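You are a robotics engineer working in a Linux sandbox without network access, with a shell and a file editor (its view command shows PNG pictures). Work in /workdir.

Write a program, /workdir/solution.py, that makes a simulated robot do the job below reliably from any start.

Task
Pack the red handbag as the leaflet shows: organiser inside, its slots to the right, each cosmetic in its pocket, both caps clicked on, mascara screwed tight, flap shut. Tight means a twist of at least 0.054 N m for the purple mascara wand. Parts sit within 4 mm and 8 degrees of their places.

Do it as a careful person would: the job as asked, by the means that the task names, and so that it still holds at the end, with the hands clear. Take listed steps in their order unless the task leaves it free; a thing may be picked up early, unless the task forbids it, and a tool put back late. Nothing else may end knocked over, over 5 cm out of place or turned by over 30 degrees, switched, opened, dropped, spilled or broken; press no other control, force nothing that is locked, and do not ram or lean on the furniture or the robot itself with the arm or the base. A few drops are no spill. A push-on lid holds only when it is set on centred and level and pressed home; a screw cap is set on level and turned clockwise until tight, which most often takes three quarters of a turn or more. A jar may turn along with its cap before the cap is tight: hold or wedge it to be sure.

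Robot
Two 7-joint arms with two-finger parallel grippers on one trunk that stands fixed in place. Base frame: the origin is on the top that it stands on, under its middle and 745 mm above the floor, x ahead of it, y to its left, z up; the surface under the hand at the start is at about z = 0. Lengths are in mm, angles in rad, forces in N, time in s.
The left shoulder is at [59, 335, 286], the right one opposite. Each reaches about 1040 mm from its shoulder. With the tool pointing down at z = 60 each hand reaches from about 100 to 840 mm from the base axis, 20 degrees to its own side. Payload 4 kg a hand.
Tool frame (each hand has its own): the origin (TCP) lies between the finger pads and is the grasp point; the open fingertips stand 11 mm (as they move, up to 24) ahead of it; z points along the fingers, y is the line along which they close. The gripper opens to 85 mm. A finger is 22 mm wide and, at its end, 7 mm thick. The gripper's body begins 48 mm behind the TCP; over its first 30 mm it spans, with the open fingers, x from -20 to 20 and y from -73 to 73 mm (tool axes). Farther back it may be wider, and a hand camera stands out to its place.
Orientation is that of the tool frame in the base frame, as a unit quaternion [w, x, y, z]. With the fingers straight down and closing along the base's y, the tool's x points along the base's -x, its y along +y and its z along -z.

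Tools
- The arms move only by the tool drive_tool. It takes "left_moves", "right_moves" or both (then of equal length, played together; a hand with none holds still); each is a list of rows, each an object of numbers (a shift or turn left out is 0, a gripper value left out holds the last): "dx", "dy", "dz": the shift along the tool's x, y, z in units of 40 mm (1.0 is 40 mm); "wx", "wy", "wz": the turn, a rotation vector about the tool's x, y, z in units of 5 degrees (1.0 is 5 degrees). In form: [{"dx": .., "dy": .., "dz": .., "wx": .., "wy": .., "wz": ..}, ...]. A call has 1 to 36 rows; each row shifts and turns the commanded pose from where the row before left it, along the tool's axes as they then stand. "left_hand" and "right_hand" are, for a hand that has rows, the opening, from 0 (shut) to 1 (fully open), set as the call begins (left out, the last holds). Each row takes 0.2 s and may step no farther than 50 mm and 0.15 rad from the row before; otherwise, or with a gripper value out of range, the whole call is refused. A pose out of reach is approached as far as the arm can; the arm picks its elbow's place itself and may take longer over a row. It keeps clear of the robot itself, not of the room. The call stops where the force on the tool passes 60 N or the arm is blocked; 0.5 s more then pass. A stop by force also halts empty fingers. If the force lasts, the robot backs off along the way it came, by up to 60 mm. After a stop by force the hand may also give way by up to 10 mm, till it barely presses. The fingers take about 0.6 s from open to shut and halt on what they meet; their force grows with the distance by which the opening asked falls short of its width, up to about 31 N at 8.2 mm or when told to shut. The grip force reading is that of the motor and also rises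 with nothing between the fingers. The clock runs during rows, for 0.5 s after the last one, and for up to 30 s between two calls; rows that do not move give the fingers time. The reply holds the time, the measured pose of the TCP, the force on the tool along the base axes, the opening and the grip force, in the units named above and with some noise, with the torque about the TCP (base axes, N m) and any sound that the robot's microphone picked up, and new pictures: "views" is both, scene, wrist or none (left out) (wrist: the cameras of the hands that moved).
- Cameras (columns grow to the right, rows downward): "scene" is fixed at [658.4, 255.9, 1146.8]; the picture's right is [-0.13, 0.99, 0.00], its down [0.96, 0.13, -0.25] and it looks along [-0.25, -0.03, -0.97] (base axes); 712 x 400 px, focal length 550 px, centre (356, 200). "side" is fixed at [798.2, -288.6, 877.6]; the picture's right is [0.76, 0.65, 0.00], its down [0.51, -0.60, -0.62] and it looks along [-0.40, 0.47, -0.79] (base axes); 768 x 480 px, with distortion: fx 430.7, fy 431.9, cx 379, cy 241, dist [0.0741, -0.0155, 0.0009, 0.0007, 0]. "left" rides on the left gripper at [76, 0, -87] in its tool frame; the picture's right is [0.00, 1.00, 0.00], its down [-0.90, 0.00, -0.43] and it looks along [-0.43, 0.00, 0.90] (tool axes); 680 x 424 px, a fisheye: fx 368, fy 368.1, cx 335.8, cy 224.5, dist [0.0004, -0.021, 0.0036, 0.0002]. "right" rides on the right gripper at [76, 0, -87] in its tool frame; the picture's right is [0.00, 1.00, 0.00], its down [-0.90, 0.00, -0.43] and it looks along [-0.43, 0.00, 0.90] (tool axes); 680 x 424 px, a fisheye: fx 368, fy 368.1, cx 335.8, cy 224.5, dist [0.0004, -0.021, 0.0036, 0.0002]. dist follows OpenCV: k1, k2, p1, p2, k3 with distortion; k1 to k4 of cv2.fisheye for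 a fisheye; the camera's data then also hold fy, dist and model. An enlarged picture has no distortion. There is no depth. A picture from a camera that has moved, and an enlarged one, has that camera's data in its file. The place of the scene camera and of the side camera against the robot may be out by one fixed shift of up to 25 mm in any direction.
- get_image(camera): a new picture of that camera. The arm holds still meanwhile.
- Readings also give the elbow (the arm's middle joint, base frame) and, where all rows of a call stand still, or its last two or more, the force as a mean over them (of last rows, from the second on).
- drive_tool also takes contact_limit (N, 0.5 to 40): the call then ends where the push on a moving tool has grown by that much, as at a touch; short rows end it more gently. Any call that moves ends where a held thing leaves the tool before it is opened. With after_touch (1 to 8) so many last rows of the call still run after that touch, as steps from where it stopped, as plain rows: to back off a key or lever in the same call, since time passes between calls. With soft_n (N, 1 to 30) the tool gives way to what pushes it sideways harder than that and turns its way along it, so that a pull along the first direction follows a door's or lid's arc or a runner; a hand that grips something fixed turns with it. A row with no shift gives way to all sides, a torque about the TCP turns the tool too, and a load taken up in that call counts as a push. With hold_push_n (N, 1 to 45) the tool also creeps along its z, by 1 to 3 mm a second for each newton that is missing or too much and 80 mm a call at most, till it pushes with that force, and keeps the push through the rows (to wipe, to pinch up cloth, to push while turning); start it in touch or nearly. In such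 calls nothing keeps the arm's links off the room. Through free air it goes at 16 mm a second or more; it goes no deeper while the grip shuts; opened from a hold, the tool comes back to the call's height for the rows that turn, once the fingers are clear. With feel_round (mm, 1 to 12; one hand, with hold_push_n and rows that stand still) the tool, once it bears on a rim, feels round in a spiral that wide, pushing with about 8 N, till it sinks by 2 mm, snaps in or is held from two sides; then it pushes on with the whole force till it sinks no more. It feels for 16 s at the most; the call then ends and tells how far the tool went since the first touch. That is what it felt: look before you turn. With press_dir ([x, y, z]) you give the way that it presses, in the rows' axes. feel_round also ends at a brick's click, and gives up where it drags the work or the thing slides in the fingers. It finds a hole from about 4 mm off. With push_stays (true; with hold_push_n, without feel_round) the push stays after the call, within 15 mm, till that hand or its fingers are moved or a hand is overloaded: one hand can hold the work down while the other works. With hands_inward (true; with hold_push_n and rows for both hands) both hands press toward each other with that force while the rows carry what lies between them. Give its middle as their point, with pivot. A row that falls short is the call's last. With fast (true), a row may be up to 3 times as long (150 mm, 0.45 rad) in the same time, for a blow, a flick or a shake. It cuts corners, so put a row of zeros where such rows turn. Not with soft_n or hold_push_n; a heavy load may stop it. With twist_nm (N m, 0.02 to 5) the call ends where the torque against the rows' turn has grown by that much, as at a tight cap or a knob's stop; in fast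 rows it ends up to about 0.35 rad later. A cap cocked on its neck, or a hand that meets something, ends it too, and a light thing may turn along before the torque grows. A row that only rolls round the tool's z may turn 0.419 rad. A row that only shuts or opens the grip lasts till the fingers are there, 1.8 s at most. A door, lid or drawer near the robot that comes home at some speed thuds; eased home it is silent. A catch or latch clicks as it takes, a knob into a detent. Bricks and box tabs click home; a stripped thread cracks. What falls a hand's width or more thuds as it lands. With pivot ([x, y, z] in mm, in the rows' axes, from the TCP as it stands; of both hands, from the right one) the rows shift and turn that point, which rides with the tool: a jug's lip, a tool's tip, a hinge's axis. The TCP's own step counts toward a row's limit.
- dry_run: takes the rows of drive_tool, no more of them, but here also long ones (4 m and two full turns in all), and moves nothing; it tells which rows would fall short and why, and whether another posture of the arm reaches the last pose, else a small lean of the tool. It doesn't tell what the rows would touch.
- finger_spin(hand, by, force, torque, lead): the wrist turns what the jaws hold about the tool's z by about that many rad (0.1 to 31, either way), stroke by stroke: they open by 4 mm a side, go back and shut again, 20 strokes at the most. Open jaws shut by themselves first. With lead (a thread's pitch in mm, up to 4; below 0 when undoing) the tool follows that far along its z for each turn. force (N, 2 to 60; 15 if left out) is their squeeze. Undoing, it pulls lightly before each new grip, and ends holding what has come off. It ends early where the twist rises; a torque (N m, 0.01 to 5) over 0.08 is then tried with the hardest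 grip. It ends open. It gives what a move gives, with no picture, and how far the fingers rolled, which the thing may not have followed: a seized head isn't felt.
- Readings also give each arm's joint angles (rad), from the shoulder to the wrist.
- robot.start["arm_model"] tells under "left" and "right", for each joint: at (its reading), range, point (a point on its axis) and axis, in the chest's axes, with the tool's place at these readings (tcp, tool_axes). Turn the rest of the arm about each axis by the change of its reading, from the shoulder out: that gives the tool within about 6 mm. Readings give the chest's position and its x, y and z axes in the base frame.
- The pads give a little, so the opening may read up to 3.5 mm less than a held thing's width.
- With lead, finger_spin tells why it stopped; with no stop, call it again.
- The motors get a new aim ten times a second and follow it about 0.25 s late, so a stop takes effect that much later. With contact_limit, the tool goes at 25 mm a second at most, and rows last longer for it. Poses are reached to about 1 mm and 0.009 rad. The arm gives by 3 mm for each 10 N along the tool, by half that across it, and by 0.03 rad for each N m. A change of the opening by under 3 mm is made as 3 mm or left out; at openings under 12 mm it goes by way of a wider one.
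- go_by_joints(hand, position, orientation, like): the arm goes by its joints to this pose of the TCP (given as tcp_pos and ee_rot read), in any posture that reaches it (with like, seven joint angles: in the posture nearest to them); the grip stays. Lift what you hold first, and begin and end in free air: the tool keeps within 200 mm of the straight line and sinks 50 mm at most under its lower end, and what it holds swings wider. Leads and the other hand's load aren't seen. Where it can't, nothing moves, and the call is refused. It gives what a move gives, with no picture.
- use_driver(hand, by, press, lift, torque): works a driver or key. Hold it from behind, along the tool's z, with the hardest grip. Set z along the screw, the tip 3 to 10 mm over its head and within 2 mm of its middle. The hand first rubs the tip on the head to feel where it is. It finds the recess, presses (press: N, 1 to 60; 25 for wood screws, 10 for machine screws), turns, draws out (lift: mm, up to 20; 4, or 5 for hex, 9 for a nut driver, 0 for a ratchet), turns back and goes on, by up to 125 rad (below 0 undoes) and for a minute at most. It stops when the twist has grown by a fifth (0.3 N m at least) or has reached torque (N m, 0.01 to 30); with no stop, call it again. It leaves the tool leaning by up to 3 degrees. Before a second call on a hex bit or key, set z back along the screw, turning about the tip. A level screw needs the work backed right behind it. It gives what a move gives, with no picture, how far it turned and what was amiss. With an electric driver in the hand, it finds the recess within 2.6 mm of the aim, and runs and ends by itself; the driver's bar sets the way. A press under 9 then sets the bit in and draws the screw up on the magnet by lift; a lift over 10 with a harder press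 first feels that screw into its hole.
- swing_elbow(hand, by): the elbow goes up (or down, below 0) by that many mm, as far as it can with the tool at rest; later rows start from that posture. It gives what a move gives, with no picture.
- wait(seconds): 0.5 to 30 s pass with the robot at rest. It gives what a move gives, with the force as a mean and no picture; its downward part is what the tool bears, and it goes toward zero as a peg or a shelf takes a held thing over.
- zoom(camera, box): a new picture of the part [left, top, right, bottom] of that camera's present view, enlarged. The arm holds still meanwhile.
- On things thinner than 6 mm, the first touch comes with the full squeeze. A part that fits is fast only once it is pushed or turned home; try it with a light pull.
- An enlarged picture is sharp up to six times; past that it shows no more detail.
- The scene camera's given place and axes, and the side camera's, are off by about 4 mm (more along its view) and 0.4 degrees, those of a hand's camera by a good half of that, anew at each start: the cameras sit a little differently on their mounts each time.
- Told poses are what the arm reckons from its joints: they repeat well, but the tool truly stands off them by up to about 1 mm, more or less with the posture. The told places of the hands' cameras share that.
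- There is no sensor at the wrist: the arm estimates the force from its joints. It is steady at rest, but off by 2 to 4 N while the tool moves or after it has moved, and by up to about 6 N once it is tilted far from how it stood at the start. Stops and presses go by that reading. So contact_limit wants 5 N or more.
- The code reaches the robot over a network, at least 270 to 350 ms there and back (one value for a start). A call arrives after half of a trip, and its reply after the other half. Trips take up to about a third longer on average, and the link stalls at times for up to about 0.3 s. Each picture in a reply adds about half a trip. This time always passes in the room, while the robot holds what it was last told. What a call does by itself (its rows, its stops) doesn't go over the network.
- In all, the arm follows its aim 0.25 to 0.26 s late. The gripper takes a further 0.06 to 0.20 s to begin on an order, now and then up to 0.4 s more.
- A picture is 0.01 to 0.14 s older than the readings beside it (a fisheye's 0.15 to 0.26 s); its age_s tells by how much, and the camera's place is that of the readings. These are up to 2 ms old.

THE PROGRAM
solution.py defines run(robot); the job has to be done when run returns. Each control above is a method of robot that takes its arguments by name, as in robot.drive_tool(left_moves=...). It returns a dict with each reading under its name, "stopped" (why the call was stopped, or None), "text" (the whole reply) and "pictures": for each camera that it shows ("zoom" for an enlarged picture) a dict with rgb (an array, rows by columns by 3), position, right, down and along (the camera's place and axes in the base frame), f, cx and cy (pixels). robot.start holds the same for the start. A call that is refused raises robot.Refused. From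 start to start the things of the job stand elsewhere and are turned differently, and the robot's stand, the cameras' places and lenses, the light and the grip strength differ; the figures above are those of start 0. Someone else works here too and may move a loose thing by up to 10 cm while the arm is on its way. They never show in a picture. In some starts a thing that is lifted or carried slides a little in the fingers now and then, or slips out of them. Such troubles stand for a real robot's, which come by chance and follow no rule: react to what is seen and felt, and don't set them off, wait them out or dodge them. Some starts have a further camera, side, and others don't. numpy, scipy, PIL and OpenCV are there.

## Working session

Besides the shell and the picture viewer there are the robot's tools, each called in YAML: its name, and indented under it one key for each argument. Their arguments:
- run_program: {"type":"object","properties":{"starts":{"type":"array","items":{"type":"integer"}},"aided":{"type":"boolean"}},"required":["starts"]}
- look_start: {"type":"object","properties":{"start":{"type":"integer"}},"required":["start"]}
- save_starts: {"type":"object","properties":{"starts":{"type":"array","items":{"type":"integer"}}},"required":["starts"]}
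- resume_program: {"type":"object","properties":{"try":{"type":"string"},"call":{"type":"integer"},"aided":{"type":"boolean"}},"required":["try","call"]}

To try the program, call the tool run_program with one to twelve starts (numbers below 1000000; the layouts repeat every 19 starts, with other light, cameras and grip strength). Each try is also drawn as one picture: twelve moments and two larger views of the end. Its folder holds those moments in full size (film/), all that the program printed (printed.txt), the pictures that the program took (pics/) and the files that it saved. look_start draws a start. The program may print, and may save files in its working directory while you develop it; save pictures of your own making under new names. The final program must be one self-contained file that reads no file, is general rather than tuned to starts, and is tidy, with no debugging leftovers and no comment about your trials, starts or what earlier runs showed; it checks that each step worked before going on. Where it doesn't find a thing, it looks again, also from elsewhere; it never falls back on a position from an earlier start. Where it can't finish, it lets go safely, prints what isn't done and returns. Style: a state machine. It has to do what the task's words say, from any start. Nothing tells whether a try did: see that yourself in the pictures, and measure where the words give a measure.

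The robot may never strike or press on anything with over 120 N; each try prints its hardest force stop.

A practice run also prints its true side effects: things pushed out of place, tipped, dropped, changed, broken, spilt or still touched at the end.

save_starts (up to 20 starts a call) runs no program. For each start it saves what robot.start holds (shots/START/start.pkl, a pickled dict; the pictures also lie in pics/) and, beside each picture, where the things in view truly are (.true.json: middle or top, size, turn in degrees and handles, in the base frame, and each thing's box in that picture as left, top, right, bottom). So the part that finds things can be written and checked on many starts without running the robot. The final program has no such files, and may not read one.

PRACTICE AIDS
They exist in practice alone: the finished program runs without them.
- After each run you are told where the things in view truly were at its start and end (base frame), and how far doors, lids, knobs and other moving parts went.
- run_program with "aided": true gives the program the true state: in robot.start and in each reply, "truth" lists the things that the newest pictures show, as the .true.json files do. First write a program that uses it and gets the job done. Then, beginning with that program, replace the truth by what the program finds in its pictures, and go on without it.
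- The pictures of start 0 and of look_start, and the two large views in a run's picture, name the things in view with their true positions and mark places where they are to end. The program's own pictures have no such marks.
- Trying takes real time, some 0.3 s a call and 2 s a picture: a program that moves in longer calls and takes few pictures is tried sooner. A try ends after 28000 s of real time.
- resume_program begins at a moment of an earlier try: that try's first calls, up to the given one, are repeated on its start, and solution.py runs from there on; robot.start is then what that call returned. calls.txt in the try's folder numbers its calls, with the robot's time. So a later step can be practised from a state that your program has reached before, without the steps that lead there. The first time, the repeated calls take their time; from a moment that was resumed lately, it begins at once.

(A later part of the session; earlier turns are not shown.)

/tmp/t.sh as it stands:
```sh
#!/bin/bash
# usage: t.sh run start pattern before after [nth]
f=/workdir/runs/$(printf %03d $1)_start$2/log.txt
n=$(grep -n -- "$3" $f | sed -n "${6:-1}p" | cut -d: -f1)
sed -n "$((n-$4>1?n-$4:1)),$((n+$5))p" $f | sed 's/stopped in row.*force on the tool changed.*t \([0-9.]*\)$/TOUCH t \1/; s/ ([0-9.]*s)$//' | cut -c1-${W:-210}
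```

run_program:
  starts: [96,109,103,105,1,2]
  aided: true

```text
start 96: the program ran to its end; ended at 1122 s after 566 calls; force stops 0; side effects: none; picture: runs/048_start96/film.png
truly, at the start (base frame, mm): red handbag middle [374.0, 303.0, 80.0], turned 89.0 degrees; beige organiser middle [263.0, 48.0, 72.0], turned 89.0 degrees; gold lipstick middle [381.0, -27.0, 46.0], turned 89.0 degrees; purple mascara middle [383.0, 43.0, 41.0], turned 89.0 degrees; teal perfume spray middle [385.0, 113.0, 50.0], turned 89.0 degrees; orange serum bottle middle [439.0, 502.0, 69.0], turned 89.0 degrees; pink highlighter carton middle [329.0, 524.0, 46.0], turned 89.0 degrees; black blusher compact middle [331.0, 604.0, 40.0], turned 89.0 degrees; gold lipstick cap middle [461.0, -29.0, 31.0], turned 89.0 degrees; purple mascara wand middle [463.0, 41.0, 70.0], turned 89.0 degrees; teal perfume cap middle [464.0, 111.0, 35.0], turned 89.0 degrees; red handbag flap middle [264.0, 306.0, 163.0], turned to 172.0 degrees (shut 0.0, open 172.0); steel wand stand middle [463.0, 41.0, 49.0], turned 89.0 degrees; white work board middle [364.0, 303.0, 11.0], turned 89.0 degrees
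truly, at the end (base frame, mm): red handbag middle [375.0, 303.0, 80.0], turned 89.0 degrees; beige organiser middle [374.0, 305.0, 78.0], turned 89.0 degrees; gold lipstick middle [373.0, 208.0, 71.0], turned 145.0 degrees; purple mascara middle [373.0, 241.0, 66.0], turned -160.0 degrees; teal perfume spray middle [374.0, 274.0, 75.0], turned 167.0 degrees; orange serum bottle middle [376.0, 338.0, 82.0], turned 88.0 degrees; pink highlighter carton middle [376.0, 373.0, 71.0], turned 88.0 degrees; black blusher compact middle [377.0, 406.0, 65.0], turned 90.0 degrees; gold lipstick cap middle [373.0, 208.0, 90.0], turned 103.0 degrees; purple mascara wand middle [373.0, 241.0, 91.0], turned 20.0 degrees; teal perfume cap middle [374.0, 274.0, 109.0], turned -11.0 degrees; red handbag flap middle [395.0, 303.0, 126.0], turned to -0.0 degrees (shut 0.0, open 172.0); handbag leaflet middle [3.0, 657.0, 133.0], turned 100.0 degrees
truly, parts that move: red handbag flap turns from 0 (shut) to 172 (open) degrees: 172 at the start, -0 to 172 on the way, -0 at the end
CHAOS organiser
insert: the organiser slipped
CHAOS perfume
insert: the perfume slipped
CHAOS lipstick
insert: the lipstick slipped
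CHAOS perfume cap
insert: the perfume cap slipped
CHAOS mascara wand
insert: the mascara wand slipped
CHAOS serum
insert: the serum slipped
The handbag is packed and shut.

start 109: the program ran to its end; ended at 339 s after 179 calls; force stops 0; side effects: none; picture: runs/048_start109/film.png
truly, at the start (base frame, mm): red handbag middle [376.0, 329.0, 80.0], turned 89.0 degrees; beige organiser middle [267.0, 73.0, 72.0], turned 89.0 degrees; gold lipstick middle [385.0, -1.0, 46.0], turned 89.0 degrees; purple mascara middle [387.0, 69.0, 41.0], turned 89.0 degrees; teal perfume spray middle [492.0, -70.0, 40.0], turned 2.0 degrees; orange serum bottle middle [439.0, 528.0, 69.0], turned 89.0 degrees; pink highlighter carton middle [329.0, 550.0, 46.0], turned 89.0 degrees; black blusher compact middle [330.0, 630.0, 40.0], turned 89.0 degrees; gold lipstick cap middle [465.0, -2.0, 31.0], turned 89.0 degrees; purple mascara wand middle [467.0, 68.0, 70.0], turned 89.0 degrees; teal perfume cap middle [468.0, 138.0, 35.0], turned 89.0 degrees; red handbag flap middle [266.0, 331.0, 163.0], turned to 172.0 degrees (shut 0.0, open 172.0); white work board middle [366.0, 329.0, 11.0], turned 89.0 degrees; steel wand stand middle [467.0, 68.0, 49.0], turned 89.0 degrees
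truly, at the end (base frame, mm): red handbag middle [376.0, 329.0, 80.0], turned 89.0 degrees; beige organiser middle [377.0, 328.0, 78.0], turned 89.0 degrees; gold lipstick middle [385.0, -1.0, 46.0], turned 89.0 degrees; purple mascara middle [375.0, 244.0, 71.0], turned -180.0 degrees; teal perfume spray middle [377.0, 296.0, 75.0], turned -13.0 degrees; orange serum bottle middle [439.0, 528.0, 69.0], turned 89.0 degrees; pink highlighter carton middle [329.0, 550.0, 46.0], turned 89.0 degrees; black blusher compact middle [330.0, 630.0, 40.0], turned 89.0 degrees; gold lipstick cap middle [465.0, -2.0, 31.0], turned 89.0 degrees; purple mascara wand middle [466.0, 68.0, 70.0], turned 89.0 degrees; teal perfume cap middle [468.0, 138.0, 35.0], turned 89.0 degrees; red handbag flap middle [266.0, 331.0, 163.0], turned to 172.0 degrees (shut 0.0, open 172.0); handbag leaflet middle [13.0, 657.0, 133.0], turned 102.0 degrees
truly, parts that move: red handbag flap turns from 0 (shut) to 172 (open) degrees: 172 at the start, 172 to 172 on the way, 172 at the end
CHAOS perfume
insert: the perfume slipped
CHAOS mascara
insert: the mascara slipped
check: the top of the mascara is not felt where it should be
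grasp: no hand can get at the mascara
grasp: no hand can get at the mascara
grasp: no hand can get at the mascara
grasp: no hand can get at the mascara
grasp: no hand can get at the mascara
grasp: no hand can get at the mascara
Not done: mascara, lipstick, perfume cap, lipstick cap, mascara wand, blusher compact, highlighter carton, serum, flap.

start 103: the program ran to its end; ended at 795 s after 426 calls; force stops 0; side effects: none; picture: runs/048_start103/film.png
truly, at the start (base frame, mm): red handbag middle [343.0, 310.0, 80.0], turned 86.0 degrees; beige organiser middle [221.0, 59.0, 72.0], turned 86.0 degrees; gold lipstick middle [336.0, -21.0, 46.0], turned 86.0 degrees; purple mascara middle [340.0, 49.0, 41.0], turned 86.0 degrees; teal perfume spray middle [345.0, 119.0, 50.0], turned 86.0 degrees; orange serum bottle middle [417.0, 505.0, 69.0], turned 86.0 degrees; pink highlighter carton middle [308.0, 533.0, 46.0], turned 86.0 degrees; black blusher compact middle [314.0, 612.0, 40.0], turned 86.0 degrees; gold lipstick cap middle [415.0, -26.0, 31.0], turned 86.0 degrees; purple mascara wand middle [420.0, 44.0, 70.0], turned 86.0 degrees; teal perfume cap middle [425.0, 114.0, 35.0], turned 86.0 degrees; red handbag flap middle [233.0, 317.0, 163.0], turned to 172.0 degrees (shut 0.0, open 172.0); steel wand stand middle [420.0, 44.0, 49.0], turned 86.0 degrees; white work board middle [333.0, 310.0, 11.0], turned 86.0 degrees
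truly, at the end (base frame, mm): red handbag middle [343.0, 309.0, 80.0], turned 86.0 degrees; beige organiser middle [344.0, 305.0, 78.0], turned 86.0 degrees; gold lipstick middle [336.0, 210.0, 71.0], turned 119.0 degrees; purple mascara middle [340.0, 241.0, 66.0], turned -4.0 degrees; teal perfume spray middle [342.0, 275.0, 75.0], turned 74.0 degrees; orange serum bottle middle [417.0, 505.0, 69.0], turned 86.0 degrees; pink highlighter carton middle [308.0, 532.0, 46.0], turned 86.0 degrees; black blusher compact middle [314.0, 612.0, 40.0], turned 86.0 degrees; gold lipstick cap middle [336.0, 210.0, 90.0], turned 96.0 degrees; purple mascara wand middle [338.0, 262.0, 71.0], turned 60.0 degrees; teal perfume cap middle [342.0, 275.0, 108.0], turned 76.0 degrees; red handbag flap middle [233.0, 317.0, 163.0], turned to 172.0 degrees (shut 0.0, open 172.0); handbag leaflet middle [-21.0, 662.0, 133.0], turned 91.0 degrees
truly, parts that move: red handbag flap turns from 0 (shut) to 172 (open) degrees: 172 at the start, 172 to 172 on the way, 172 at the end
CHAOS perfume
insert: the perfume slipped
CHAOS mascara
insert: the mascara slipped
CHAOS lipstick
insert: the lipstick slipped
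CHAOS perfume cap
insert: the perfume cap slipped
CHAOS mascara wand
insert: the mascara wand slipped
insert: the mascara wand does not go in
insert: the mascara wand does not go in
insert: the mascara wand does not go in
insert: the mascara wand does not go in
insert: the organiser is no longer where it was
screw: the wand is not between the fingers
grasp: no hand can get at the mascara wand
Not done: mascara wand, blusher compact, highlighter carton, serum, flap.

start 105: the program ran to its end; ended at 1031 s after 518 calls; force stops 0; side effects: none; picture: runs/048_start105/film.png
truly, at the start (base frame, mm): red handbag middle [437.0, 191.0, 80.0], turned 44.0 degrees; beige organiser middle [178.0, 87.0, 72.0], turned 44.0 degrees; gold lipstick middle [210.0, -49.0, 46.0], turned 44.0 degrees; purple mascara middle [260.0, -1.0, 41.0], turned 44.0 degrees; teal perfume spray middle [300.0, 313.0, 40.0], turned -170.0 degrees; orange serum bottle middle [622.0, 287.0, 69.0], turned 44.0 degrees; pink highlighter carton middle [560.0, 380.0, 46.0], turned 44.0 degrees; black blusher compact middle [617.0, 435.0, 40.0], turned 44.0 degrees; gold lipstick cap middle [265.0, -107.0, 31.0], turned 44.0 degrees; purple mascara wand middle [316.0, -58.0, 70.0], turned 44.0 degrees; teal perfume cap middle [366.0, -10.0, 35.0], turned 44.0 degrees; red handbag flap middle [360.0, 270.0, 163.0], turned to 172.0 degrees (shut 0.0, open 172.0); steel wand stand middle [316.0, -58.0, 49.0], turned 44.0 degrees; handbag leaflet middle [289.0, 597.0, 133.0], turned 50.0 degrees; white work board middle [430.0, 198.0, 11.0], turned 44.0 degrees
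truly, at the end (base frame, mm): red handbag middle [437.0, 190.0, 80.0], turned 44.0 degrees; beige organiser middle [439.0, 191.0, 78.0], turned 44.0 degrees; gold lipstick middle [370.0, 124.0, 71.0], turned 47.0 degrees; purple mascara middle [394.0, 147.0, 66.0], turned 135.0 degrees; teal perfume spray middle [417.0, 170.0, 75.0], turned 3.0 degrees; orange serum bottle middle [464.0, 214.0, 82.0], turned 44.0 degrees; pink highlighter carton middle [489.0, 238.0, 71.0], turned 43.0 degrees; black blusher compact middle [512.0, 261.0, 65.0], turned 43.0 degrees; gold lipstick cap middle [370.0, 124.0, 90.0], turned 44.0 degrees; purple mascara wand middle [394.0, 147.0, 91.0], turned 56.0 degrees; teal perfume cap middle [417.0, 170.0, 108.0], turned 44.0 degrees; handbag leaflet middle [289.0, 597.0, 133.0], turned 50.0 degrees
truly, parts that move: red handbag flap turns from 0 (shut) to 172 (open) degrees: 172 at the start, -0 to 172 on the way, -0 at the end
CHAOS perfume
insert: the perfume slipped
CHAOS lipstick
insert: the lipstick slipped
CHAOS mascara wand
insert: the mascara wand slipped
CHAOS highlighter carton
insert: the highlighter carton slipped
CHAOS serum
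insert: the serum slipped
The handbag is packed and shut.

start 1: the program ran to its end; ended at 617 s after 337 calls; force stops 0; side effects: bag mascara wand on the floor; picture: runs/048_start1/film.png
truly, at the start (base frame, mm): red handbag middle [374.0, 303.0, 80.0], turned 89.0 degrees; beige organiser middle [263.0, 48.0, 72.0], turned 89.0 degrees; gold lipstick middle [381.0, -27.0, 46.0], turned 89.0 degrees; purple mascara middle [383.0, 43.0, 41.0], turned 89.0 degrees; teal perfume spray middle [385.0, 113.0, 50.0], turned 89.0 degrees; orange serum bottle middle [439.0, 502.0, 69.0], turned 89.0 degrees; pink highlighter carton middle [329.0, 524.0, 46.0], turned 89.0 degrees; black blusher compact middle [331.0, 604.0, 40.0], turned 89.0 degrees; gold lipstick cap middle [461.0, -29.0, 31.0], turned 89.0 degrees; purple mascara wand middle [463.0, 41.0, 70.0], turned 89.0 degrees; teal perfume cap middle [464.0, 111.0, 35.0], turned 89.0 degrees; handbag leaflet middle [3.0, 657.0, 133.0], turned 100.0 degrees; steel wand stand middle [463.0, 41.0, 49.0], turned 89.0 degrees; red handbag flap middle [264.0, 306.0, 163.0], turned to 172.0 degrees (shut 0.0, open 172.0)
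truly, at the end (base frame, mm): red handbag middle [374.0, 303.0, 80.0], turned 89.0 degrees; beige organiser middle [377.0, 304.0, 78.0], turned 89.0 degrees; gold lipstick middle [375.0, 208.0, 71.0], turned 123.0 degrees; purple mascara middle [375.0, 240.0, 66.0], turned 91.0 degrees; teal perfume spray middle [376.0, 273.0, 75.0], turned 89.0 degrees; orange serum bottle middle [439.0, 502.0, 69.0], turned 89.0 degrees; pink highlighter carton middle [329.0, 524.0, 46.0], turned 89.0 degrees; black blusher compact middle [331.0, 604.0, 40.0], turned 89.0 degrees; gold lipstick cap middle [375.0, 208.0, 90.0], turned 100.0 degrees; purple mascara wand middle [217.0, 29.0, -737.0], turned 157.0 degrees; teal perfume cap middle [376.0, 273.0, 108.0], turned 89.0 degrees; red handbag flap middle [264.0, 306.0, 163.0], turned to 172.0 degrees (shut 0.0, open 172.0); handbag leaflet middle [3.0, 657.0, 133.0], turned 100.0 degrees
truly, parts that move: red handbag flap turns from 0 (shut) to 172 (open) degrees: 172 at the start, 172 to 172 on the way, 172 at the end
CHAOS mascara
insert: the mascara slipped
CHAOS perfume cap
insert: the perfume cap slipped
CHAOS mascara wand
insert: the mascara wand slipped
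screw: the wand is not between the fingers
screw: the wand is not between the fingers
screw: the wand is not between the fingers
screw: the wand is not between the fingers
screw: the wand is not between the fingers
screw: the wand is not between the fingers
screw: the wand is not between the fingers
Not done: mascara wand, blusher compact, highlighter carton, serum, flap.

start 2: the program ran to its end; ended at 897 s after 467 calls; force stops 0; side effects: none; picture: runs/048_start2/film.png
truly, at the start (base frame, mm): red handbag middle [366.0, 314.0, 80.0], turned 91.0 degrees; beige organiser middle [264.0, 55.0, 72.0], turned 91.0 degrees; gold lipstick middle [385.0, -15.0, 46.0], turned 91.0 degrees; purple mascara middle [384.0, 55.0, 41.0], turned 91.0 degrees; teal perfume spray middle [383.0, 125.0, 50.0], turned 91.0 degrees; orange serum bottle middle [423.0, 515.0, 69.0], turned 91.0 degrees; pink highlighter carton middle [313.0, 534.0, 46.0], turned 91.0 degrees; black blusher compact middle [312.0, 614.0, 40.0], turned 91.0 degrees; gold lipstick cap middle [481.0, -76.0, 10.0], turned -66.0 degrees; purple mascara wand middle [464.0, 56.0, 70.0], turned 91.0 degrees; teal perfume cap middle [463.0, 126.0, 35.0], turned 91.0 degrees; red handbag flap middle [256.0, 313.0, 163.0], turned to 172.0 degrees (shut 0.0, open 172.0); steel wand stand middle [464.0, 56.0, 49.0], turned 91.0 degrees; white work board middle [356.0, 314.0, 11.0], turned 91.0 degrees
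truly, at the end (base frame, mm): red handbag middle [366.0, 315.0, 80.0], turned 91.0 degrees; beige organiser middle [368.0, 315.0, 78.0], turned 91.0 degrees; gold lipstick middle [370.0, 219.0, 71.0], turned 125.0 degrees; purple mascara middle [369.0, 252.0, 66.0], turned -149.0 degrees; teal perfume spray middle [369.0, 283.0, 75.0], turned 92.0 degrees; orange serum bottle middle [367.0, 348.0, 82.0], turned 91.0 degrees; pink highlighter carton middle [366.0, 385.0, 71.0], turned 91.0 degrees; black blusher compact middle [366.0, 416.0, 65.0], turned 91.0 degrees; gold lipstick cap middle [370.0, 219.0, 90.0], turned -67.0 degrees; purple mascara wand middle [369.0, 252.0, 91.0], turned 146.0 degrees; teal perfume cap middle [369.0, 283.0, 108.0], turned 49.0 degrees; red handbag flap middle [387.0, 315.0, 126.0], turned to -0.0 degrees (shut 0.0, open 172.0); handbag leaflet middle [-5.0, 620.0, 133.0], turned 85.0 degrees
truly, parts that move: red handbag flap turns from 0 (shut) to 172 (open) degrees: 172 at the start, -0 to 172 on the way, -0 at the end
CHAOS perfume cap
insert: the perfume cap slipped
grasp: the fingers met something on their way to the perfume cap
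CHAOS mascara wand
insert: the mascara wand slipped
insert: the organiser is no longer where it was
The handbag is packed and shut.
```

```bash
cd /workdir; W=200 /tmp/t.sh 48 109 "CHAOS dropped mascara" 0 95 | grep -v "^ #.*drive l [0-9]*  \[\|left_hand': 1.0\|shot"
```

```text
CHAOS dropped mascara share 0.00
== RECOVER mascara call 115 t 225.6
    search handbag -> handbag [325.8 331.3 120.6] -1.2 0.95 TRUE [376.0, 329.0, 80.0] 89.0 t0
    refit organiser [376.3 327.4  78. ] -1.1 share 0.91 moved [-0.9 -0.3  0. ] TRUE [377.0, 328.0, 78.0] 89.0 t0 ov046
== FIND mascara call 118 t 232.4
    search mascara -> mascara [382.4  59.4  41. ] -0.8 0.90 TRUE [382.0, 59.0, 53.0] 82.0 t0
    search mascara -> None 0.00 TRUE [382.0, 59.0, 53.0] 82.0 t0
== GRASP mascara call 120 t 236.1
    plan mascara left cost 0.03 direct True tcp [382.  59.  80.] psi 74 axis [ 0.  0. -1.] open 30 out 1 landing None
 #121 drive l 23 {'left_hand': 0.35} [382.7, 59.8, 187.8] F [0.3, 0.3, 1.9] op 29.6 E [172, 209, 673]   t 242.6
    refit mascara [381.3  59.1  41. ] -0.8 share 0.72 moved [-1.1 -0.2  0. ] TRUE [382.0, 59.0, 53.0] 82.0 t0 ov047
 #125 drive l 9 {'contact_limit': 6.0} [381.3, 59.2, 79.2] F [2.5, 0.4, -1.4] op 29.6 E [220, 164, 638]   t 248.3
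 #126 drive l 1 {'left_hand': 0.0} [381.3, 59.2, 79.5] F [2.3, 0.4, -1.0] op 15.6 E [220, 164, 638]   t 249.7
== INSERT mascara call 127 t 252.4
    hold mascara shift [ 0.2 -0.8  0. ] turn [0.1 0.  0. ] share 0.44 agree 0.73 SLID true-old(tool) [  0.8   0.2 -11.7] tilt 0 ov048
    refit organiser [376.6 327.9  78. ] -1.0 share 0.91 moved [0.2 0.5 0. ] TRUE [377.0, 328.0, 78.0] 89.0 t0 ov049
    hold mascara shift [-6.5  0.3 -0.4] turn [-0.1 -6.9 -0. ] share 0.67 agree 0.70 SLID true-old(tool) [  0.7   1.2 -12.2] tilt 1 ov050
    refit organiser [376.4 327.7  78. ] -1.0 share 0.78 moved [-0.2 -0.2  0. ] TRUE [377.0, 328.0, 78.0] 89.0 t0 ov051
    NEAR flap 10
 #136 drive l 7 {'contact_limit': 6.0} [375.6, 262.1, 119.3] F [1.0, -1.7, 3.2] op 15.6 E [187, 244, 678]   t 265.0
 #137 drive l 1 {'left_hand': 0.24} [375.6, 261.9, 118.0] F [0.8, -1.3, 0.2] op 20.4 E [188, 243, 677]   t 266.4
    NEAR flap 5
== CHECK mascara call 138 t 268.0
    refit organiser [376.6 327.6  78. ] -1.0 share 0.76 moved [ 0.2 -0.   0. ] TRUE [377.0, 328.0, 78.0] 89.0 t0 ov052
    borne_out mascara 0.43
 #144 drive l 1 {'left_hand': 0.0} [377.1, 327.4, 175.0] F [-0.4, 0.0, -1.4] op 0.0 E [147, 298, 696]   t 275.8
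 #146 drive l 10 {'contact_limit': 6.0} [377.1, 328.2, 151.8] F [1.5, -0.2, 0.9] op 0.0 E [166, 292, 691] TOUCH t 279.3
 #149 drive l 8 {'contact_limit': 6.0} [376.0, 263.8, 117.4] F [0.3, 1.0, 0.0] op 0.0 E [190, 263, 680]   t 285.4
!! TROUBLE the top of the mascara is not felt where it should be
== RECOVER mascara call 149 t 285.4
    NEAR flap 10
    search handbag -> handbag [325.8 331.5 120.6] -1.1 0.94 TRUE [376.0, 329.0, 80.0] 89.0 t0
    refit organiser [376.5 327.7  78. ] -1.0 share 0.86 moved [-0.2 -0.2  0. ] TRUE [377.0, 328.0, 78.0] 89.0 t0 ov053
== FIND mascara call 153 t 293.5
    search mascara -> mascara [375.7 244.1  71. ] LY -89 0.86 TRUE [375.0, 244.0, 71.0] -180.0 t90
    ELBOW sim [ 14. 438. 690.] [ 1.05 -0.29  1.82  1.98 -0.3   1.1   1.7 ] real [1.025, -0.419, 1.669, 1.979, -0.154, 1.063, 1.531]
    search mascara -> mascara [374.8 250.6  66. ] -1.0 0.63 TRUE [375.0, 244.0, 71.0] -180.0 t90
    refit mascara [374.8 250.1  66. ] -1.0 share 0.38 moved [ 0.  -0.4  0. ] TRUE [375.0, 244.0, 71.0] -180.0 t90 ov054
    hollowness mascara (np.float32(-0.06548202), np.float64(62.0)) ov055
== GRASP mascara call 157 t 299.7
    plan none
!! TROUBLE no hand can get at the mascara
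== RECOVER mascara call 157 t 299.7
== FIND mascara call 157 t 299.7
    search mascara -> mascara [375.5 243.9  71. ] LY 88 0.84 TRUE [375.0, 244.0, 71.0] -180.0 t90
 #161 swing l 0 {'by': 300.0} [442.8, 405.6, 196.2] F [0.2, 0.2, -1.7] op 85.2 E [154, 478, 669]  left hand out of reach, approached as far as the arm can: row 1 t 308.6
    search mascara -> mascara [374.3 243.3  71. ] LY -91 0.73 TRUE [375.0, 244.0, 71.0] -180.0 t90
    refit mascara [374.3 243.3  71. ] LY -91 share 0.60 moved [0. 0. 0.] TRUE [375.0, 244.0, 71.0] -180.0 t90 ov056
    hollowness mascara (np.float32(0.034287393), np.float64(0.0)) ov057
== GRASP mascara call 162 t 308.6
    plan none
!! TROUBLE no hand can get at the mascara
== RECOVER mascara call 162 t 308.6
== FIND mascara call 162 t 308.6
    search mascara -> mascara [374.1 242.7  71. ] LY -89 0.84 TRUE [375.0, 244.0, 71.0] -180.0 t90
```

```bash
cd /workdir; W=200 /tmp/t.sh 48 103 "CHAOS dropped mascara wand" 0 75 | grep -v "left_hand': 1.0\|shot"
```

```text
CHAOS dropped mascara wand share 0.06
== RECOVER mascara wand call 290 t 546.7
 #291 drive l 2  [398.4, 58.7, 276.8] F [-0.9, 0.7, -0.6] op 41.1 E [178, 265, 684]   t 548.2
    search handbag -> handbag [295.5 313.6 120.6] -4.1 0.95 TRUE [343.0, 310.0, 80.0] 86.0 t0
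    refit organiser [345.7 309.5  78. ] -4.0 share 0.92 moved [ 0.8 -0.2  0. ] TRUE [344.0, 310.0, 78.0] 86.0 t0 ov087
== FIND mascara wand call 293 t 551.2
    search mascara wand -> mascara wand [439.3  67.6  30. ] LY 9 0.78 TRUE [439.0, 69.0, 30.0] 98.0 t90
 #297 drive l 2  [594.0, 138.2, 164.2] F [-0.3, 0.0, -0.3] op 85.2 E [316, 292, 618]   t 559.7
 #299 drive l 2  [593.9, 137.0, 179.0] F [-1.5, -0.9, -1.0] op 85.2 E [310, 289, 622]   t 561.6
 #301 drive l 2  [282.5, 88.6, 163.5] F [0.7, -0.5, 0.2] op 85.2 E [135, 305, 699]   t 565.5
    search mascara wand -> mascara wand [438.5  68.   30. ] LY 8 0.79 TRUE [439.0, 69.0, 30.0] 98.0 t90
    refit mascara wand [438.6  68.   30. ] LY 8 share 0.63 moved [0.  0.1 0. ] TRUE [439.0, 69.0, 30.0] 98.0 t90 ov088
== GRASP mascara wand call 302 t 565.5
    plan mascara wand left cost 4.66 direct False tcp [472.  73.  50.] psi 8 axis [-0.58 -0.08 -0.81] open 30 out 1 landing mascara wand [258.1  75.5  30. ] LY -36
 #303 drive l 2  [282.6, 88.6, 190.6] F [-0.7, 0.1, -0.4] op 85.2 E [111, 315, 703]   t 569.7
 #304 drive l 17 {'left_hand': 0.35} [512.1, 77.5, 188.8] F [-1.6, -2.2, -1.3] op 29.6 E [395, 188, 496]   t 574.0
 #305 drive l 3  [512.4, 78.3, 106.6] F [-2.4, -0.2, -1.4] op 29.6 E [408, 177, 466]   t 575.4
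    refit mascara wand [438.5  67.7  30. ] LY 8 share 0.73 moved [-0.  -0.6  0. ] TRUE [439.0, 69.0, 30.0] 98.0 t90 ov089
 #307 drive l 4  [489.2, 74.3, 74.6] F [-1.3, -0.6, -0.4] op 29.6 E [401, 169, 473]   t 577.5
 #308 drive l 9 {'contact_limit': 6.0} [471.5, 72.5, 50.3] F [-1.9, -1.6, -0.8] op 29.6 E [397, 163, 475]   t 580.1
 #309 drive l 1 {'left_hand': 0.0} [471.7, 72.6, 50.5] F [-2.0, -1.4, -0.9] op 15.6 E [397, 163, 475]   t 581.5
 #310 drive l 8  [471.3, 72.5, 177.5] F [-2.4, -0.7, -2.1] op 15.6 E [365, 177, 533]   t 583.9
== SET_DOWN mascara wand call 310 t 583.9
 #311 drive l 2  [471.3, 72.7, 193.4] F [-1.7, -0.9, -1.7] op 15.6 E [362, 180, 538]   t 585.2
 #312 drive l 7  [285.4, 56.6, 193.9] F [-2.9, -0.7, -0.6] op 15.6 E [237, 133, 613]   t 587.4
 #313 drive l 4  [284.3, 55.5, 85.1] F [-1.4, -0.9, -0.1] op 15.6 E [271, 95, 564]   t 589.0
    hold mascara wand shift [ 0.2 -0.   0.3] turn [0.2 0.4 0.3] share 0.70 agree 0.71  true-old(tool) [ 0.  -0.9 -0.4] tilt 90 ov090
 #315 drive l 3  [286.3, 56.1, 62.6] F [-2.6, -1.2, 0.1] op 15.6 E [282, 89, 550]   t 591.0
 #316 drive l 10 {'contact_limit': 6.0} [286.5, 56.2, 50.0] F [-2.6, -0.7, 1.8] op 15.6 E [287, 85, 542] TOUCH t 593.8
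 #317 drive l 1 {'left_hand': 0.32} [286.5, 56.2, 49.9] F [-2.4, -0.6, 1.1] op 27.5 E [287, 85, 542]   t 595.0
 #318 drive l 5  [315.0, 35.5, 98.6] F [-2.7, -0.3, -1.1] op 27.5 E [285, 92, 550]   t 596.8
== GRASP mascara wand call 318 t 596.8
    plan mascara wand left cost 2.00 direct True tcp [289.  53.  49.] psi -36 axis [-0.57  0.42 -0.71] open 30 out 1 landing None
 #319 drive l 4  [314.8, 35.2, 189.9] F [-1.4, -0.8, -1.9] op 27.5 E [262, 119, 589]   t 598.5
 #320 drive l 3 {'left_hand': 0.35} [329.2, 24.7, 189.0] F [-3.0, -1.3, -2.2] op 30.4 E [296, 91, 539]   t 599.9
 #321 drive l 4  [327.9, 24.6, 98.3] F [-2.7, -1.9, -1.1] op 30.4 E [317, 71, 496]   t 601.5
    refit mascara wand [260.1  75.2  30. ] LY -36 share 0.72 moved [ 2.  -0.2  0. ] TRUE [259.0, 77.0, 30.0] 54.0 t90 ov091
 #323 drive l 3  [307.6, 40.2, 69.7] F [-2.7, -1.4, 0.0] op 30.4 E [311, 68, 499]   t 603.5
 #324 drive l 9 {'contact_limit': 6.0} [291.1, 52.7, 48.8] F [-2.3, -1.7, -0.5] op 30.4 E [310, 67, 499]   t 606.0
 #325 drive l 1 {'left_hand': 0.0} [291.3, 52.8, 48.8] F [-2.2, -1.7, -0.4] op 15.6 E [310, 67, 499]   t 607.2
 #326 drive l 8  [290.5, 52.6, 177.2] F [-3.3, -2.3, -0.5] op 15.6 E [276, 104, 567]   t 609.6
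== INSERT mascara wand call 326 t 609.6
 #327 drive l 2  [290.4, 52.4, 221.8] F [-2.4, -1.4, -1.2] op 15.6 E [266, 116, 584]   t 610.9
 #328 drive l 21  [341.9, 264.2, 275.2] F [-1.4, -1.2, -0.7] op 15.6 E [136, 384, 696]   t 616.0
 #329 drive l 3  [343.2, 264.1, 229.5] F [-0.7, -0.8, -0.8] op 15.6 E [169, 405, 685]   t 617.4
    hold mascara wand shift [-0.2 -0.3  0. ] turn [-0.1  0.  -0.1] share 0.83 agree 0.74  true-old(tool) [-2.1 -0.3  1. ] tilt 0 ov092
    refit organiser [344.8 308.7  78. ] -4.0 share 0.89 moved [-1.  -0.8  0. ] TRUE [344.0, 310.0, 78.0] 86.0 t0 ov093
 #331 drive l 3  [341.4, 263.0, 197.3] F [-0.9, 0.5, -0.5] op 15.6 E [194, 416, 675]   t 619.5
    hold mascara wand shift [-0.1  0.1 -0.1] turn [-0.  -0.1 -0. ] share 0.80 agree 0.73  true-old(tool) [-1.8  0.3  0.8] tilt 0 ov094
    refit organiser [344.8 309.1  78. ] -3.9 share 1.00 moved [0.  0.4 0. ] TRUE [344.0, 310.0, 78.0] 86.0 t0 ov095
 #333 drive l 3  [342.3, 264.7, 187.2] F [-0.8, -0.2, -0.7] op 15.6 E [200, 420, 672]   t 621.7
 #334 drive l 2  [340.8, 263.9, 179.8] F [0.0, 0.5, -0.6] op 15.6 E [206, 425, 669]   t 622.9
 #335 drive l 19 {'contact_limit': 6.0} [341.3, 263.7, 178.6] F [-0.1, 0.4, 1.3] op 15.6 E [208, 426, 668] TOUCH t 624.3
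 #336 drive l 3 {'hold_push_n': 8.0, 'feel_round': 3.0} [340.3, 248.6, 178.1] F [-1.3, -0.2, 0.7] op 15.6 E [207, 418, 670] stopped in row 3 (left hand): it sank and bears again, or is held from two s
 #337 drive l 3  [340.3, 249.5, 178.5] F [-1.4, -0.2, -0.3] op 15.6 E [206, 418, 671]   t 630.0
 #338 drive l 19 {'contact_limit': 6.0} [340.5, 249.3, 177.9] F [-0.7, -0.3, 0.7] op 15.6 E [207, 419, 670] TOUCH t 631.3
!! TROUBLE the mascara wand does not go in
== RECOVER mascara wand call 338 t 631.3
 #339 drive l 6  [340.1, 249.7, 229.8] F [-1.1, -1.4, 0.2] op 15.6 E [164, 395, 688]   t 633.3
 #340 drive l 2  [340.7, 249.8, 246.0] F [-0.7, -1.7, -0.9] op 15.6 E [152, 389, 692]   t 634.6
 #341 drive l 11  [324.6, 373.7, 374.4] F [-0.3, -0.1, 0.2] op 15.6 E [-31, 281, 694]   t 637.6
    search handbag -> handbag [295.5 313.4 120.6] -4.1 0.93 TRUE [343.0, 310.0, 80.0] 86.0 t0
```

```bash
cd /workdir; W=200 /tmp/t.sh 48 1 "CHAOS dropped mascara wand" 0 105 | grep -v "^ #.*drive l [0-9]*  \[\|left_hand': 1.0\|shot"
```

```text
CHAOS dropped mascara wand share 0.27
== RECOVER mascara wand call 220 t 391.0
    search handbag -> handbag [325.1 306.7 120.6] -1.3 0.95 TRUE [374.0, 303.0, 80.0] 89.0 t0
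    refit organiser [376.6 305.1  78. ] -1.1 share 0.88 moved [0.3 1.1 0. ] TRUE [377.0, 304.0, 78.0] 89.0 t0 ov077
== FIND mascara wand call 223 t 395.8
    search mascara wand -> mascara wand [376.3 240.   90.5] -1.1 0.47 TRUE [217.0, 29.0, -737.0] 157.0 t90
    search mascara wand -> mascara wand [374.5 240.3  90.5] -1.1 0.59 TRUE [217.0, 29.0, -737.0] 157.0 t90
== SCREW mascara wand call 227 t 401.7
 #230 drive l 1 {'left_hand': 0.0} [376.6, 305.2, 175.2] F [0.2, 0.3, 0.3] op 0.0 E [148, 333, 697]   t 408.2
 #232 drive l 10 {'contact_limit': 6.0} [377.0, 304.8, 151.9] F [0.1, 0.4, -0.3] op 0.0 E [167, 332, 693] TOUCH t 411.6
 #234 drive l 1 {'left_hand': 0.28} [374.6, 240.9, 174.4] F [-0.5, 1.2, -0.9] op 23.9 E [155, 319, 696]   t 415.0
 #238 drive l 1 {'left_hand': 0.0} [374.6, 241.3, 146.6] F [1.0, 0.6, 0.2] op 0.0 E [157, 65, 598]   t 422.6
!! TROUBLE the wand is not between the fingers
== RECOVER mascara wand call 238 t 422.6
    search handbag -> handbag [325.  306.7 120.6] -1.2 0.94 TRUE [374.0, 303.0, 80.0] 89.0 t0
    refit organiser [376.5 305.   78. ] -0.9 share 0.86 moved [ 0.1 -0.1  0. ] TRUE [377.0, 304.0, 78.0] 89.0 t0 ov078
== FIND mascara wand call 241 t 429.9
    search mascara wand -> mascara wand [375.2 240.1  90.5] -0.9 0.76 TRUE [217.0, 29.0, -737.0] 157.0 t90
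== SCREW mascara wand call 243 t 432.7
 #246 drive l 1 {'left_hand': 0.0} [376.0, 304.6, 175.3] F [-1.1, -1.1, 0.8] op 0.0 E [154, 382, 693]   t 438.9
 #248 drive l 10 {'contact_limit': 6.0} [377.3, 305.0, 151.7] F [-0.7, 1.3, 0.2] op 0.0 E [177, 393, 685] TOUCH t 442.5
 #250 drive l 1 {'left_hand': 0.28} [374.6, 241.4, 174.6] F [0.3, 0.3, 0.2] op 23.9 E [174, 370, 689]   t 445.9
 #254 drive l 1 {'left_hand': 0.0} [376.0, 240.3, 146.4] F [-1.7, -1.8, -0.5] op 0.0 E [186, 337, 688]   t 454.3
!! TROUBLE the wand is not between the fingers
== RECOVER mascara wand call 254 t 454.3
    search handbag -> handbag [325.  306.7 120.6] -1.2 0.96 TRUE [374.0, 303.0, 80.0] 89.0 t0
    refit organiser [376.5 305.1  78. ] -1.1 share 0.87 moved [-0.  0.  0.] TRUE [377.0, 304.0, 78.0] 89.0 t0 ov079
== FIND mascara wand call 257 t 461.3
    search mascara wand -> mascara wand [375.2 241.   90.5] -1.1 0.89 TRUE [217.0, 29.0, -737.0] 157.0 t90
== SCREW mascara wand call 259 t 464.1
 #262 drive l 1 {'left_hand': 0.0} [376.3, 304.7, 175.2] F [-0.2, -0.4, -1.4] op 0.0 E [153, 375, 694]   t 470.3
 #264 drive l 10 {'contact_limit': 6.0} [377.0, 305.2, 151.9] F [-0.2, 0.1, 0.7] op 0.0 E [172, 380, 689] TOUCH t 473.8
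 #266 drive l 1 {'left_hand': 0.28} [374.7, 241.3, 175.0] F [-0.5, 0.0, -0.3] op 23.9 E [173, 368, 690]   t 477.0
 #270 drive l 1 {'left_hand': 0.0} [375.3, 241.1, 146.8] F [-1.0, 0.1, -1.3] op 0.0 E [185, 335, 688]   t 485.4
!! TROUBLE the wand is not between the fingers
== RECOVER mascara wand call 270 t 485.4
    search handbag -> handbag [324.9 306.7 120.6] -1.2 0.95 TRUE [374.0, 303.0, 80.0] 89.0 t0
    refit organiser [376.4 305.   78. ] -1.0 share 0.89 moved [0. 0. 0.] TRUE [377.0, 304.0, 78.0] 89.0 t0 ov080
== FIND mascara wand call 273 t 492.3
    search mascara wand -> mascara wand [375.7 241.3  90.5] -1.0 0.88 TRUE [217.0, 29.0, -737.0] 157.0 t90
== SCREW mascara wand call 275 t 495.0
 #278 drive l 1 {'left_hand': 0.0} [375.8, 304.6, 175.0] F [-1.4, 1.5, -1.9] op 0.0 E [154, 381, 693]   t 501.5
 #280 drive l 10 {'contact_limit': 6.0} [377.3, 305.0, 151.8] F [-0.4, 1.0, 0.3] op 0.0 E [174, 389, 687] TOUCH t 505.1
 #282 drive l 1 {'left_hand': 0.28} [374.3, 240.9, 174.0] F [-1.2, 1.0, -1.4] op 23.9 E [175, 367, 689]   t 508.3
 #286 drive l 1 {'left_hand': 0.0} [375.3, 240.6, 146.4] F [0.0, 0.2, -0.3] op 0.0 E [185, 338, 688]   t 516.3
!! TROUBLE the wand is not between the fingers
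== RECOVER mascara wand call 286 t 516.3
    search handbag -> handbag [325.  306.7 120.6] -1.2 0.95 TRUE [374.0, 303.0, 80.0] 89.0 t0
    refit organiser [376.4 305.3  78. ] -1.0 share 0.85 moved [-0.   0.3  0. ] TRUE [377.0, 304.0, 78.0] 89.0 t0 ov081
== FIND mascara wand call 289 t 523.2
    search mascara wand -> mascara wand [375.5 241.7  90.5] -1.0 0.83 TRUE [217.0, 29.0, -737.0] 157.0 t90
```

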